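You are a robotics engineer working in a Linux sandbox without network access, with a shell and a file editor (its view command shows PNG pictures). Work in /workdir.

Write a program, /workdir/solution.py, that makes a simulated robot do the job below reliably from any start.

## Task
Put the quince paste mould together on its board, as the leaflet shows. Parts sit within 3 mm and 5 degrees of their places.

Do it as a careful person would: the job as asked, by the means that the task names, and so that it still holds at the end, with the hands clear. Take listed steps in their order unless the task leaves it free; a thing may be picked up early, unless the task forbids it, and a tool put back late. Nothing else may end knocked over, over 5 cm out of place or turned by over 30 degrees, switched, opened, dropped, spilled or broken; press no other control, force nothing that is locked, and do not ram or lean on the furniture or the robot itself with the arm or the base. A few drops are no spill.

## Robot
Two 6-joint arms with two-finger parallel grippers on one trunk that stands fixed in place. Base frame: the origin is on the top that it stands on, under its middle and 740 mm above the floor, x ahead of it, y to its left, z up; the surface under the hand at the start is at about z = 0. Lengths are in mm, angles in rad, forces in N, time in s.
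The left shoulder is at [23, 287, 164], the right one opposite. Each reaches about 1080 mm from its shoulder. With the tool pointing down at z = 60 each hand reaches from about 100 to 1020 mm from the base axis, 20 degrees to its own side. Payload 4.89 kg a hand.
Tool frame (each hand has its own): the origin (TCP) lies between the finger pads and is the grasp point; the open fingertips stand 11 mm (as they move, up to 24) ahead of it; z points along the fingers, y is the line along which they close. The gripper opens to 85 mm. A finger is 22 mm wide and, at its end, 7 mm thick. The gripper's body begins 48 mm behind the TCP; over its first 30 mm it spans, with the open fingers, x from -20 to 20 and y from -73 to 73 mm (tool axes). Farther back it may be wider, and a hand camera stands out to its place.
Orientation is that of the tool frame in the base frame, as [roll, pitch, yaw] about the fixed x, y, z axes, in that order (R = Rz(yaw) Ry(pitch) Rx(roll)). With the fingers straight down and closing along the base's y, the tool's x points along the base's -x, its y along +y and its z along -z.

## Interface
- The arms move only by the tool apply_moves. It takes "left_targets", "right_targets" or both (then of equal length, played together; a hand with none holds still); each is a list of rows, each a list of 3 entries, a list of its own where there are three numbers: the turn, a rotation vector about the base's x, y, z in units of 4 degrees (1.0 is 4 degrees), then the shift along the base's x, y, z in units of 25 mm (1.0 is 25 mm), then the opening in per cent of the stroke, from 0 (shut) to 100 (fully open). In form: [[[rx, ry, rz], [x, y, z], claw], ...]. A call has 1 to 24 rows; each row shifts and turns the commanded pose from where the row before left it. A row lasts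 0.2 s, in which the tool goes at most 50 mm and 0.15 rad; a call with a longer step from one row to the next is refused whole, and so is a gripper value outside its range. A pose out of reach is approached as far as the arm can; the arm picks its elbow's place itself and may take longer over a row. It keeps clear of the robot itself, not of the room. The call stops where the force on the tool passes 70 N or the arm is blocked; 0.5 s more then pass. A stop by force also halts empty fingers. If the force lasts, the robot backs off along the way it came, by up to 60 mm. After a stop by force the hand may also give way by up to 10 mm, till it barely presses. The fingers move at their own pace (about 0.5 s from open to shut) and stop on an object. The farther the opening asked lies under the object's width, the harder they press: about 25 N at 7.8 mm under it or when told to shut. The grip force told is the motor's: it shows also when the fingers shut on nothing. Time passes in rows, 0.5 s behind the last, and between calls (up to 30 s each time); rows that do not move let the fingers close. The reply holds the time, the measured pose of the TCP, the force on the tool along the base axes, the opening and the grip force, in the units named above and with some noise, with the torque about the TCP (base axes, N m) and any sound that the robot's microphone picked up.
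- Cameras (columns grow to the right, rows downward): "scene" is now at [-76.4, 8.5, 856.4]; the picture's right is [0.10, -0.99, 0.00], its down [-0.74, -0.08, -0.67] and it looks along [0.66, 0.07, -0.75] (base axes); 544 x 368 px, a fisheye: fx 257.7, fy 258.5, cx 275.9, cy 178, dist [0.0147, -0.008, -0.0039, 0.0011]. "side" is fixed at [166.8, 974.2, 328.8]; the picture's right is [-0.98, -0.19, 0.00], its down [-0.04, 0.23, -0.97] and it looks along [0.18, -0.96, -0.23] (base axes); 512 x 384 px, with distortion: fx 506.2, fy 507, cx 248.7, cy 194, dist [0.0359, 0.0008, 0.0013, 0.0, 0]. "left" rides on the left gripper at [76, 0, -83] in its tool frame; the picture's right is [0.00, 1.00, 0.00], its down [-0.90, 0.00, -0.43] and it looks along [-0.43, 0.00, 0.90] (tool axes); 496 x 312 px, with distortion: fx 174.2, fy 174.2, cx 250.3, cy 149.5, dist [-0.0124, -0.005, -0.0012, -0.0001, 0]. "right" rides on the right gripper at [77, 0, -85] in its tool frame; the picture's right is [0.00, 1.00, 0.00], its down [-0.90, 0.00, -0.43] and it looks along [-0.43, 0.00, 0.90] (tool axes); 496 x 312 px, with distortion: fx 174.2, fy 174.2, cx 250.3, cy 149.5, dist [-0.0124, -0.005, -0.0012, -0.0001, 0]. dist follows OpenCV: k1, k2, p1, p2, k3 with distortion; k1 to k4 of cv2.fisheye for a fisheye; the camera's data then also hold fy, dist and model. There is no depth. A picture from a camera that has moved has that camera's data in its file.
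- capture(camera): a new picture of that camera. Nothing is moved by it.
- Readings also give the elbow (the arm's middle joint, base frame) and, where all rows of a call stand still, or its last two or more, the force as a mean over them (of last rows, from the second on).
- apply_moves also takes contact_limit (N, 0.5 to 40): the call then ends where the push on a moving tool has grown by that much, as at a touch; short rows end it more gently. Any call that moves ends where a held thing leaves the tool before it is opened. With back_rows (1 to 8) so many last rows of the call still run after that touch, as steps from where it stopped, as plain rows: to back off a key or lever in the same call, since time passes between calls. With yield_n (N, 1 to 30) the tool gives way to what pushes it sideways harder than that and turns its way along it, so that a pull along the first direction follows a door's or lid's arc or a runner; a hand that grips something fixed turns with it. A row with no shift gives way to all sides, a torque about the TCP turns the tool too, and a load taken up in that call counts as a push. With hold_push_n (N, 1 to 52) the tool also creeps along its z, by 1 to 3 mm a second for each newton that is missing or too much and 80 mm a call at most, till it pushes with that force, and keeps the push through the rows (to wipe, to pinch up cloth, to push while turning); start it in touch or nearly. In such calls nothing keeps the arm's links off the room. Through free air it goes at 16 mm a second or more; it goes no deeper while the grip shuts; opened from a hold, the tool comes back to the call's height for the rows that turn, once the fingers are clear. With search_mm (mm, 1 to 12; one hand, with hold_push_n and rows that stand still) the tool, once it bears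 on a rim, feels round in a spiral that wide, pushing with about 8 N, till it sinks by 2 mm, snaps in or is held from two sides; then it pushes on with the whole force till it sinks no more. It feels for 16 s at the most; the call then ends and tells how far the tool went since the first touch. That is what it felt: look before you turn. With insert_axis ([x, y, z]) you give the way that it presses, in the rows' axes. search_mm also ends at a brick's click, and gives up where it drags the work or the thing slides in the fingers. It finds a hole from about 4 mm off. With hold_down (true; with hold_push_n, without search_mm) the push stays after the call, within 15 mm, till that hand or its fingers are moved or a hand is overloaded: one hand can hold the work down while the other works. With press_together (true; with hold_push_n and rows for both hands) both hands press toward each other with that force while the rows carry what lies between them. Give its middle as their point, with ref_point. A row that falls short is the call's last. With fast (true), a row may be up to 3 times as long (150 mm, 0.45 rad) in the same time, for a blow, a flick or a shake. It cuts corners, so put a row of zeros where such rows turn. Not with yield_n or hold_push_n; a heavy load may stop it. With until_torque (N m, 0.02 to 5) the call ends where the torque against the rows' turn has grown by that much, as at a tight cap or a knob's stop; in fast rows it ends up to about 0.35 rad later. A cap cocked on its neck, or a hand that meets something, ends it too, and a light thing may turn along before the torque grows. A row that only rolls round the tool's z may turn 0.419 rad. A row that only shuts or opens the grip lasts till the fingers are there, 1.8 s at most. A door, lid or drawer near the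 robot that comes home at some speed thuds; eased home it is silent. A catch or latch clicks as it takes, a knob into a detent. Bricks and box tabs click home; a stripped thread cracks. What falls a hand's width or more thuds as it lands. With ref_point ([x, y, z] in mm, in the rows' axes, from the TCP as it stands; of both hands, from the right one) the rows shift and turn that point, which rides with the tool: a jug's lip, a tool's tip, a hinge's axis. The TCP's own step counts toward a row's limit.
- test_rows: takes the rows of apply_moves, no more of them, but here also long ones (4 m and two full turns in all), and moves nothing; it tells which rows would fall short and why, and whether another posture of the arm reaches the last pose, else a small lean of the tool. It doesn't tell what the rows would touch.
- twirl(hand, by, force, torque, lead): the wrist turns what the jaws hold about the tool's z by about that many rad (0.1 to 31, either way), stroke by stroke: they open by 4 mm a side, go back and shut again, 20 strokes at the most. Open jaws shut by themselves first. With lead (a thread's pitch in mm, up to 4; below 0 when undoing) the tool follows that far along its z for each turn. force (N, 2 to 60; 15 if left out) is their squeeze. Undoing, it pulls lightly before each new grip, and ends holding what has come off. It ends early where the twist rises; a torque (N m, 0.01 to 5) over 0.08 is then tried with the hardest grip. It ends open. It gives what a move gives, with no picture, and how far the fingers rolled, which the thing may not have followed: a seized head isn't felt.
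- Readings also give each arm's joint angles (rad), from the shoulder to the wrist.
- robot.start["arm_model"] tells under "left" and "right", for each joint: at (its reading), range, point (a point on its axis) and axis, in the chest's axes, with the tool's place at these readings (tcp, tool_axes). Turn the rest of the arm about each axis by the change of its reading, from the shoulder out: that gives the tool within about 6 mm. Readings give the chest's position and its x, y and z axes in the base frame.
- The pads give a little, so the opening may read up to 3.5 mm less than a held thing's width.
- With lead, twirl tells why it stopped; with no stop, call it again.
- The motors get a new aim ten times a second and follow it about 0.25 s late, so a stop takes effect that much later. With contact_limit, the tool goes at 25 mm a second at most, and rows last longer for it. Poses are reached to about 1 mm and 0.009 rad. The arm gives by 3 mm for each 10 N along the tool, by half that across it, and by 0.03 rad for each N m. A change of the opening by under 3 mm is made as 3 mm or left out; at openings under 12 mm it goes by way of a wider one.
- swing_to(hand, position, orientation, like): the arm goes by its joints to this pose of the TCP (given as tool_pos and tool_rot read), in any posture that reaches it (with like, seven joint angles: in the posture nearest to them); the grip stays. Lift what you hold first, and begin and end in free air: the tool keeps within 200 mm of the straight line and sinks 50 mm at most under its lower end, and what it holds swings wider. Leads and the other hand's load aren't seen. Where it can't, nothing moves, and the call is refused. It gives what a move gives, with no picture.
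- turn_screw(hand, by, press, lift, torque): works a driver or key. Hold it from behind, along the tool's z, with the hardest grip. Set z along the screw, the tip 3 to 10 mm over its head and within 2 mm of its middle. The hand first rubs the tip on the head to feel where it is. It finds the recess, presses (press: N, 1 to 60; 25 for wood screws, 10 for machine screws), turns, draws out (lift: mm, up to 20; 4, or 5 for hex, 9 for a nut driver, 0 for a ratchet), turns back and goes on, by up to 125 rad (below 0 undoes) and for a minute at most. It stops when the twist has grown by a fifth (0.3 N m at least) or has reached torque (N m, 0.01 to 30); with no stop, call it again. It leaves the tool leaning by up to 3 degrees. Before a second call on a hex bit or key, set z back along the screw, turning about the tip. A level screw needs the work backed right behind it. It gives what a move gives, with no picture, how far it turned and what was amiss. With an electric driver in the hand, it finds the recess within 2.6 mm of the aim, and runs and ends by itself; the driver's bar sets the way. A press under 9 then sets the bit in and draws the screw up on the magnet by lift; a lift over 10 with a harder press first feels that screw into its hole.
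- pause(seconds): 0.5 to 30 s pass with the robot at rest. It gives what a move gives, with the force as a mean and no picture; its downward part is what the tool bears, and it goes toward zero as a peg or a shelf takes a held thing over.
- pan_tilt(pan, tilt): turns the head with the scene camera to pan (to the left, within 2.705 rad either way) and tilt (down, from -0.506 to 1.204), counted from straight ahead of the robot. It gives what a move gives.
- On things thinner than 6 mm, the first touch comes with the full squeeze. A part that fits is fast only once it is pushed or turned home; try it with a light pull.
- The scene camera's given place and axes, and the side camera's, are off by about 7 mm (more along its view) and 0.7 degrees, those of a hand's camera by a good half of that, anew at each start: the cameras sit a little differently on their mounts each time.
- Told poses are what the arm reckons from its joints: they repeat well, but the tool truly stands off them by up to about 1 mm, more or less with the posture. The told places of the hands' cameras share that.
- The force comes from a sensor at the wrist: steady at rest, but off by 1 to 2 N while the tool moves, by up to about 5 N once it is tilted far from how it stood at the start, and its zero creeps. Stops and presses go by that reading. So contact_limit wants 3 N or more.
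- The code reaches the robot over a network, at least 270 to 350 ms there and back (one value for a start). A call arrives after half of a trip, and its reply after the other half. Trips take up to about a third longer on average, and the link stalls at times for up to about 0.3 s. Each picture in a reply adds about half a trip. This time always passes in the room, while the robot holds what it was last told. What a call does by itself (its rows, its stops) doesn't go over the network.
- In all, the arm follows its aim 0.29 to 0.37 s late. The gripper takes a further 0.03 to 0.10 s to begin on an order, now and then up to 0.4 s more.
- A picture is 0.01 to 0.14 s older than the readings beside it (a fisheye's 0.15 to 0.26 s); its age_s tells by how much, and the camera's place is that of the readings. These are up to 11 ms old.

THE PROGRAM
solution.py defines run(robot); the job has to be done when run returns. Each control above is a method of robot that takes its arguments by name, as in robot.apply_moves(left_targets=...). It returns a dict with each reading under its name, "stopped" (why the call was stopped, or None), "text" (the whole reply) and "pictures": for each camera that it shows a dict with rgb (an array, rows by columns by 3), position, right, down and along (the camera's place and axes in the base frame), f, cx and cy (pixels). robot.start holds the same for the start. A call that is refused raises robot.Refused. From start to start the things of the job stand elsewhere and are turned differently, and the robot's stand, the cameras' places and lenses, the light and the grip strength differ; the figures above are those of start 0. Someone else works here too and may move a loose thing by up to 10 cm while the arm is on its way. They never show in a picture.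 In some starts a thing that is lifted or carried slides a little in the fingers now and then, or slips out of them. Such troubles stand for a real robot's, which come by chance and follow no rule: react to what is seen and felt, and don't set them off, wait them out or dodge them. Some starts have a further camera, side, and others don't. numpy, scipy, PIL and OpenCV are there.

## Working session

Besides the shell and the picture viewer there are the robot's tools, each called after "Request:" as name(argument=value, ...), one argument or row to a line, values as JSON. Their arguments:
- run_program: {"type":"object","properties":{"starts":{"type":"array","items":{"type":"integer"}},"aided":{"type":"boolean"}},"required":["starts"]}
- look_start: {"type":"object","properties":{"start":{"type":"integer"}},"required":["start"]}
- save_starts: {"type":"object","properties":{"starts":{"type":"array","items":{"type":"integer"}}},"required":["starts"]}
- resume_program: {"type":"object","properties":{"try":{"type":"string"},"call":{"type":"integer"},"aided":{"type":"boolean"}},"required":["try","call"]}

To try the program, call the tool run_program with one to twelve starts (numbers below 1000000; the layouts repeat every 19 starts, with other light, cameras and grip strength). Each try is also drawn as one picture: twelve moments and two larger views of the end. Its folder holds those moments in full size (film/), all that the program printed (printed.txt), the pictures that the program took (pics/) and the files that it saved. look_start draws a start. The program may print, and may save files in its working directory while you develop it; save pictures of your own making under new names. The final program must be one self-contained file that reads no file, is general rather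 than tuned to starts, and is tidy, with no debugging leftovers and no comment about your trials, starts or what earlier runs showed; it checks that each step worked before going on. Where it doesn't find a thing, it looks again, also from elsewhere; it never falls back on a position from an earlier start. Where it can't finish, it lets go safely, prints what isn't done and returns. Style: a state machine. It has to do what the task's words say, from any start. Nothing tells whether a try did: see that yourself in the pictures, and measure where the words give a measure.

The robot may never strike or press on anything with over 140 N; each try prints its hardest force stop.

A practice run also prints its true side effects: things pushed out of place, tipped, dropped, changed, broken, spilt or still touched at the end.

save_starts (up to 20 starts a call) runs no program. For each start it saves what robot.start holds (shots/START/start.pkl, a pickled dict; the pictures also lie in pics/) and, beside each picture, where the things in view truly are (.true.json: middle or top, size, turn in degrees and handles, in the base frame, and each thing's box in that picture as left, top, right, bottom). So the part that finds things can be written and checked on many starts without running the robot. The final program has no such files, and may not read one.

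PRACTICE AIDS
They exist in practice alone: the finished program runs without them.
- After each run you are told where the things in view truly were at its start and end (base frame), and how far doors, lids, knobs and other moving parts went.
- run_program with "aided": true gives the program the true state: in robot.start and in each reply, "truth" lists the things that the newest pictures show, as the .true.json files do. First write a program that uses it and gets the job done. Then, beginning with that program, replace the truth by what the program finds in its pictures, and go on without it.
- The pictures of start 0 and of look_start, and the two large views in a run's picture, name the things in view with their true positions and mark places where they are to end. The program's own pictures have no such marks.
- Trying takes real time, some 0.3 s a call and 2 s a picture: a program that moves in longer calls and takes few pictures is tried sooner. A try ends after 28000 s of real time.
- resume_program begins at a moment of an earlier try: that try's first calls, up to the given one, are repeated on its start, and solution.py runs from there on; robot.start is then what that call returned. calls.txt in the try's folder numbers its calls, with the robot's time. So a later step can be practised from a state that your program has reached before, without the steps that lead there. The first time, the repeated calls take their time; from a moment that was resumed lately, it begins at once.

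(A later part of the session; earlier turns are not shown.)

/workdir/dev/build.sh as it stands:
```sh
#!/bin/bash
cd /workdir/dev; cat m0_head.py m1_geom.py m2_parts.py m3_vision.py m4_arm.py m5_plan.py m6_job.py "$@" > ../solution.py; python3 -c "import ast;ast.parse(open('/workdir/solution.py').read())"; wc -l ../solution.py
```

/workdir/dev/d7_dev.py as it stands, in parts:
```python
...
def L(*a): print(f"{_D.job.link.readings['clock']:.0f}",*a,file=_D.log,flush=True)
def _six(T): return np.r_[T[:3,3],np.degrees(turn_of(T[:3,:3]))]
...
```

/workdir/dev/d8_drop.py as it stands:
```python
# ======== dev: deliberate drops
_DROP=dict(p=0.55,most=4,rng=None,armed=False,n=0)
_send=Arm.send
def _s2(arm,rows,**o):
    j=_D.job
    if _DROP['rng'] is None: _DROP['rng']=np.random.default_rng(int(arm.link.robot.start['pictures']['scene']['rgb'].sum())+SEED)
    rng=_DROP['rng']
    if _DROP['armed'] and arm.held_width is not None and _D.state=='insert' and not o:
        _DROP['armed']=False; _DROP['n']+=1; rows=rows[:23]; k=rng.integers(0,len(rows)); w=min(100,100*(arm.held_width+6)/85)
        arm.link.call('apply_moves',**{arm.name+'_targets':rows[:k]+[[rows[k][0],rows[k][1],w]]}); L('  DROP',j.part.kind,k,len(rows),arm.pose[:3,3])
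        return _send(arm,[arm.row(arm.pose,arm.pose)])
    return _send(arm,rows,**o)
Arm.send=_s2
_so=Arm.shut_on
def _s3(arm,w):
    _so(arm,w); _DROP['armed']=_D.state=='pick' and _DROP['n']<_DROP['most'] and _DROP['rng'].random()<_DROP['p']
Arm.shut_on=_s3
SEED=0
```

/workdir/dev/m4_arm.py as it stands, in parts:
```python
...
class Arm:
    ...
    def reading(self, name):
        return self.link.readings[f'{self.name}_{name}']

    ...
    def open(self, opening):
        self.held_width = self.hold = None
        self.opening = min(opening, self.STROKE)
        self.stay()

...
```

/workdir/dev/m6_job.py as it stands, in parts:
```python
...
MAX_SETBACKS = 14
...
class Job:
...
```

Request:
run_program(
  starts=[94,86,78,85,76,77,83,84],
  aided=true,
)

```text
start 94: the program ran to its end; ended at 4141 s after 2023 calls; force stops 0; side effects: none; picture: runs/025_start94/film.png
truly, at the start (base frame, mm): mould side middle [251.0, 273.0, 47.0], turned -78.0 degrees; mould side middle [189.0, 259.0, 47.0], turned 102.0 degrees; cross wall middle [207.0, -327.0, 43.0], turned 16.0 degrees; cross wall middle [220.0, -375.0, 43.0], turned 16.0 degrees; cross wall middle [234.0, -423.0, 43.0], turned 16.0 degrees; dark tie bar middle [410.0, -441.0, 21.0], turned 53.0 degrees; dark tie bar middle [154.0, -140.0, 21.0], turned 88.0 degrees; mould lid middle [422.0, 324.0, 19.0], turned 174.0 degrees; leaflet middle [553.0, -106.0, 133.0], turned -96.0 degrees; mould board middle [310.0, -50.0, 17.0], turned -90.0 degrees; short rack middle [220.0, -375.0, 13.0], turned 16.0 degrees
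truly, at the end (base frame, mm): mould side middle [269.0, -50.0, 55.0], turned 90.0 degrees; mould side middle [351.0, -50.0, 55.0], turned -90.0 degrees; cross wall middle [308.0, -64.0, 32.0], turned 91.0 degrees; cross wall middle [220.0, -374.0, 43.0], turned 16.0 degrees; cross wall middle [234.0, -422.0, 43.0], turned 16.0 degrees; dark tie bar middle [410.0, -441.0, 21.0], turned 53.0 degrees; dark tie bar middle [154.0, -140.0, 21.0], turned 88.0 degrees; mould lid middle [422.0, 324.0, 19.0], turned 174.0 degrees
INSERT: the left hand has lost its part
INSERT: the left hand has lost its part
SEARCH: the wall is not to be found
CHOOSE: no hand can take the wall
SEARCH: the wall is not to be found
SEARCH: the wall is not to be found
CHOOSE: no hand can take the wall
SEARCH: the wall is not to be found
SEARCH: the wall is not to be found
CHOOSE: no hand can take the wall
SEARCH: the wall is not to be found
CHOOSE: no hand can take the wall
SEARCH: the wall is not to be found
PICK: the wall is not where it was
SEARCH: the wall is not to be found
Not in place: wall, wall, wall, bar, bar, lid

start 86: the program ran to its end; ended at 1393 s after 863 calls; force stops 0; side effects: none; picture: runs/025_start86/film.png
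truly, at the start (base frame, mm): mould side middle [340.0, 391.0, 47.0], turned -103.0 degrees; mould side middle [278.0, 405.0, 47.0], turned 77.0 degrees; cross wall middle [208.0, -233.0, 43.0], turned -14.0 degrees; cross wall middle [196.0, -281.0, 43.0], turned -14.0 degrees; cross wall middle [184.0, -330.0, 43.0], turned -14.0 degrees; dark tie bar middle [371.0, 22.0, 21.0], turned 92.0 degrees; dark tie bar middle [402.0, -253.0, 21.0], turned -88.0 degrees; mould lid middle [455.0, 466.0, 19.0], turned 92.0 degrees; leaflet middle [507.0, 55.0, 133.0], turned -87.0 degrees; mould board middle [260.0, 50.0, 17.0], turned -90.0 degrees; short rack middle [196.0, -281.0, 13.0], turned -14.0 degrees
truly, at the end (base frame, mm): mould side middle [218.0, 50.0, 55.0], turned 90.0 degrees; mould side middle [301.0, 50.0, 55.0], turned -90.0 degrees; cross wall middle [260.0, 50.0, 59.0], turned 180.0 degrees; cross wall middle [259.0, 131.0, 59.0], turned 0.0 degrees; cross wall middle [259.0, -30.0, 59.0], turned 0.0 degrees; dark tie bar middle [260.0, 162.0, 87.0], turned 180.0 degrees; dark tie bar middle [259.0, -61.0, 87.0], turned 180.0 degrees; mould lid middle [260.0, 50.0, 103.0], turned -90.0 degrees
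INSERT: the left hand has lost its part
INSERT: the right hand has lost its part
INSERT: the right hand has lost its part
CHOOSE: no hand can take the wall
HAND_OVER: the hands have touched
INSERT: the left hand has lost its part
The mould is together.

start 78: the program ran to its end; ended at 1260 s after 736 calls; force stops 0; side effects: none; picture: runs/025_start78/film.png
truly, at the start (base frame, mm): mould side middle [376.0, 326.0, 47.0], turned -88.0 degrees; mould side middle [313.0, 324.0, 47.0], turned 92.0 degrees; cross wall middle [192.0, -194.0, 43.0], turned 4.0 degrees; cross wall middle [196.0, -243.0, 43.0], turned 4.0 degrees; cross wall middle [199.0, -293.0, 43.0], turned 4.0 degrees; dark tie bar middle [417.0, -49.0, 21.0], turned 88.0 degrees; dark tie bar middle [295.0, -295.0, 21.0], turned -110.0 degrees; mould lid middle [596.0, 270.0, 19.0], turned 26.0 degrees; leaflet middle [601.0, -90.0, 133.0], turned -84.0 degrees; mould board middle [310.0, 0.0, 17.0], turned -90.0 degrees
truly, at the end (base frame, mm): mould side middle [352.0, 1.0, 55.0], turned -90.0 degrees; mould side middle [269.0, 1.0, 55.0], turned 90.0 degrees; cross wall middle [310.0, 1.0, 59.0], turned 0.0 degrees; cross wall middle [310.0, 81.0, 59.0], turned 0.0 degrees; cross wall middle [310.0, -79.0, 59.0], turned 0.0 degrees; dark tie bar middle [311.0, 113.0, 87.0], turned 180.0 degrees; dark tie bar middle [310.0, -111.0, 87.0], turned -180.0 degrees; mould lid middle [311.0, 0.0, 103.0], turned -90.0 degrees
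INSERT: the left hand has lost its part
INSERT: the left hand has lost its part
INSERT: the left hand fell short
INSERT: the right hand has lost its part
INSERT: the right hand has no clear way
PICK: the left hand has lost its part
PICK: the left hand has lost its part
INSERT: the left hand has lost its part
The mould is together.

start 85: the program ran to its end; ended at 658 s after 364 calls; force stops 0; side effects: none; picture: runs/025_start85/film.png
truly, at the start (base frame, mm): mould side middle [410.0, 336.0, 47.0], turned -69.0 degrees; mould side middle [350.0, 313.0, 47.0], turned 111.0 degrees; cross wall middle [350.0, -243.0, 43.0], turned 1.0 degrees; cross wall middle [351.0, -293.0, 43.0], turned 1.0 degrees; cross wall middle [352.0, -343.0, 43.0], turned 1.0 degrees; dark tie bar middle [528.0, -197.0, 21.0], turned -125.0 degrees; dark tie bar middle [525.0, -378.0, 21.0], turned 133.0 degrees; mould lid middle [609.0, 349.0, 19.0], turned 37.0 degrees; leaflet middle [684.0, -50.0, 133.0], turned -90.0 degrees; short rack middle [351.0, -293.0, 13.0], turned 1.0 degrees; mould board middle [360.0, 0.0, 17.0], turned -90.0 degrees; long rack middle [380.0, 325.0, 13.0], turned -69.0 degrees
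truly, at the end (base frame, mm): mould side middle [402.0, 1.0, 55.0], turned -90.0 degrees; mould side middle [319.0, 1.0, 55.0], turned 90.0 degrees; cross wall middle [361.0, 1.0, 59.0], turned 0.0 degrees; cross wall middle [360.0, 81.0, 59.0], turned 0.0 degrees; cross wall middle [361.0, -79.0, 59.0], turned 0.0 degrees; dark tie bar middle [564.0, -188.0, 7.0], turned -91.0 degrees; dark tie bar middle [361.0, 113.0, 87.0], turned 180.0 degrees; mould lid middle [609.0, 349.0, 19.0], turned 37.0 degrees
INSERT: the right hand has lost its part
CHOOSE: no hand can take the bar
CHOOSE: no hand can take the bar
CHOOSE: no hand can take the bar
CHOOSE: no hand can take the bar
CHOOSE: no hand can take the bar
CHOOSE: no hand can take the bar
CHOOSE: no hand can take the bar
CHOOSE: no hand can take the bar
CHOOSE: no hand can take the bar
CHOOSE: no hand can take the bar
CHOOSE: no hand can take the bar
CHOOSE: no hand can take the bar
CHOOSE: no hand can take the bar
CHOOSE: no hand can take the bar
Not in place: bar, lid

start 76: the program ran to its end; ended at 1451 s after 1708 calls; force stops 0; side effects: none; picture: runs/025_start76/film.png
truly, at the start (base frame, mm): mould side middle [295.0, 351.0, 47.0], turned -77.0 degrees; mould side middle [233.0, 336.0, 47.0], turned 103.0 degrees; cross wall middle [316.0, -232.0, 43.0], turned -26.0 degrees; cross wall middle [294.0, -277.0, 43.0], turned -26.0 degrees; cross wall middle [272.0, -322.0, 43.0], turned -26.0 degrees; dark tie bar middle [515.0, -78.0, 21.0], turned 130.0 degrees; dark tie bar middle [504.0, -261.0, 21.0], turned -177.0 degrees; mould lid middle [550.0, 405.0, 19.0], turned 80.0 degrees; leaflet middle [682.0, 25.0, 133.0], turned -91.0 degrees; mould board middle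 [360.0, 50.0, 17.0], turned -90.0 degrees; short rack middle [294.0, -277.0, 13.0], turned -26.0 degrees
truly, at the end (base frame, mm): mould side middle [402.0, 51.0, 55.0], turned -90.0 degrees; mould side middle [319.0, 51.0, 55.0], turned 90.0 degrees; cross wall middle [360.0, 51.0, 59.0], turned 0.0 degrees; cross wall middle [361.0, -30.0, 59.0], turned 0.0 degrees; cross wall middle [360.0, 131.0, 59.0], turned 0.0 degrees; dark tie bar middle [361.0, -61.0, 87.0], turned -180.0 degrees; dark tie bar middle [360.0, 163.0, 87.0], turned -180.0 degrees; mould lid middle [361.0, 50.0, 103.0], turned -90.0 degrees
INSERT: the left hand has lost its part
INSERT: the right hand has lost its part
HAND_OVER: the hands cannot meet
INSERT: the right hand has lost its part
INSERT: the right hand has lost its part
The mould is together.

start 77: the program ran to its end; ended at 1716 s after 1550 calls; force stops 0; side effects: none; picture: runs/025_start77/film.png
truly, at the start (base frame, mm): mould side middle [298.0, 294.0, 47.0], turned -105.0 degrees; mould side middle [236.0, 310.0, 47.0], turned 75.0 degrees; cross wall middle [181.0, -303.0, 43.0], turned 21.0 degrees; cross wall middle [199.0, -349.0, 43.0], turned 21.0 degrees; cross wall middle [216.0, -396.0, 43.0], turned 21.0 degrees; dark tie bar middle [412.0, -67.0, 21.0], turned 97.0 degrees; dark tie bar middle [353.0, -433.0, 21.0], turned -32.0 degrees; mould lid middle [584.0, 285.0, 19.0], turned -82.0 degrees; mould board middle [310.0, -50.0, 17.0], turned -90.0 degrees; leaflet middle [607.0, -152.0, 133.0], turned -91.0 degrees
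truly, at the end (base frame, mm): mould side middle [352.0, -49.0, 55.0], turned -90.0 degrees; mould side middle [269.0, -49.0, 55.0], turned 90.0 degrees; cross wall middle [310.0, -49.0, 59.0], turned 0.0 degrees; cross wall middle [310.0, -129.0, 59.0], turned -180.0 degrees; cross wall middle [310.0, 31.0, 59.0], turned -180.0 degrees; dark tie bar middle [310.0, 63.0, 87.0], turned 0.0 degrees; dark tie bar middle [311.0, -161.0, 87.0], turned 1.0 degrees; mould lid middle [311.0, -49.0, 103.0], turned -90.0 degrees
INSERT: the left hand fell short
PICK: the right hand has lost its part
INSERT: the right hand has lost its part
INSERT: the left hand has lost its part
HAND_OVER: the hands have touched
INSERT: the left hand has lost its part
HAND_OVER: the wall sits askew in the fingers
The mould is together.

start 83: the program ran to its end; ended at 1721 s after 999 calls; force stops 0; side effects: none; picture: runs/025_start83/film.png
truly, at the start (base frame, mm): mould side middle [297.0, 312.0, 47.0], turned -84.0 degrees; mould side middle [234.0, 305.0, 47.0], turned 96.0 degrees; cross wall middle [164.0, -258.0, 43.0], turned 36.0 degrees; cross wall middle [194.0, -298.0, 43.0], turned 36.0 degrees; cross wall middle [223.0, -339.0, 43.0], turned 36.0 degrees; dark tie bar middle [148.0, 23.0, 21.0], turned 134.0 degrees; dark tie bar middle [438.0, -280.0, 21.0], turned -107.0 degrees; mould lid middle [619.0, 221.0, 19.0], turned -149.0 degrees; leaflet middle [616.0, -102.0, 133.0], turned -85.0 degrees; mould board middle [310.0, 0.0, 17.0], turned -90.0 degrees
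truly, at the end (base frame, mm): mould side middle [269.0, 0.0, 55.0], turned 90.0 degrees; mould side middle [352.0, 0.0, 55.0], turned -90.0 degrees; cross wall middle [311.0, 0.0, 59.0], turned 180.0 degrees; cross wall middle [311.0, 80.0, 59.0], turned 180.0 degrees; cross wall middle [310.0, -80.0, 59.0], turned 180.0 degrees; dark tie bar middle [303.0, 121.0, 97.0], turned 157.0 degrees; dark tie bar middle [150.0, 120.0, 21.0], turned 179.0 degrees; mould lid middle [619.0, 221.0, 19.0], turned -149.0 degrees
INSERT: the left hand has lost its part
INSERT: the left hand has lost its part
INSERT: the left hand has lost its part
INSERT: the left hand has lost its part
INSERT: the right hand fell short
INSERT: the left hand fell short
INSERT: the left hand fell short
INSERT: the right hand fell short
INSERT: the left hand fell short
INSERT: the left hand fell short
INSERT: the right hand fell short
INSERT: the right hand fell short
INSERT: the left hand fell short
INSERT: the right hand fell short
INSERT: the left hand fell short
Not in place: bar, bar, lid

start 84: the program ran to its end; ended at 2752 s after 3560 calls; force stops 0; side effects: none; picture: runs/025_start84/film.png
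truly, at the start (base frame, mm): mould side middle [405.0, 283.0, 47.0], turned -85.0 degrees; mould side middle [341.0, 278.0, 47.0], turned 95.0 degrees; cross wall middle [203.0, -202.0, 43.0], turned 2.0 degrees; cross wall middle [205.0, -252.0, 43.0], turned 2.0 degrees; cross wall middle [207.0, -301.0, 43.0], turned 2.0 degrees; dark tie bar middle [304.0, -333.0, 21.0], turned -89.0 degrees; dark tie bar middle [394.0, -327.0, 21.0], turned -43.0 degrees; mould lid middle [571.0, 376.0, 19.0], turned 21.0 degrees; leaflet middle [592.0, -32.0, 133.0], turned -89.0 degrees; mould board middle [360.0, -50.0, 17.0], turned -90.0 degrees; long rack middle [373.0, 280.0, 13.0], turned -85.0 degrees; short rack middle [205.0, -252.0, 13.0], turned 2.0 degrees
truly, at the end (base frame, mm): mould side middle [319.0, -50.0, 55.0], turned 90.0 degrees; mould side middle [402.0, -50.0, 55.0], turned -90.0 degrees; cross wall middle [360.0, -49.0, 59.0], turned 0.0 degrees; cross wall middle [360.0, -129.0, 59.0], turned 0.0 degrees; cross wall middle [360.0, 30.0, 59.0], turned 180.0 degrees; dark tie bar middle [360.0, -161.0, 87.0], turned 0.0 degrees; dark tie bar middle [360.0, 63.0, 87.0], turned 180.0 degrees; mould lid middle [360.0, -49.0, 103.0], turned -90.0 degrees
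INSERT: the left hand has lost its part
INSERT: the left hand has lost its part
INSERT: the left hand has lost its part
PICK: the right hand has missed its part
PICK: the left hand has missed its part
HAND_OVER: the hands cannot meet
HAND_OVER: the hands cannot meet
HAND_OVER: the hands cannot meet
HAND_OVER: the hands cannot meet
PICK: the right hand has lost its part
INSERT: the right hand has lost its part
HAND_OVER: the right hand has lost its part
PICK: the left hand has lost its part
The mould is together.
```

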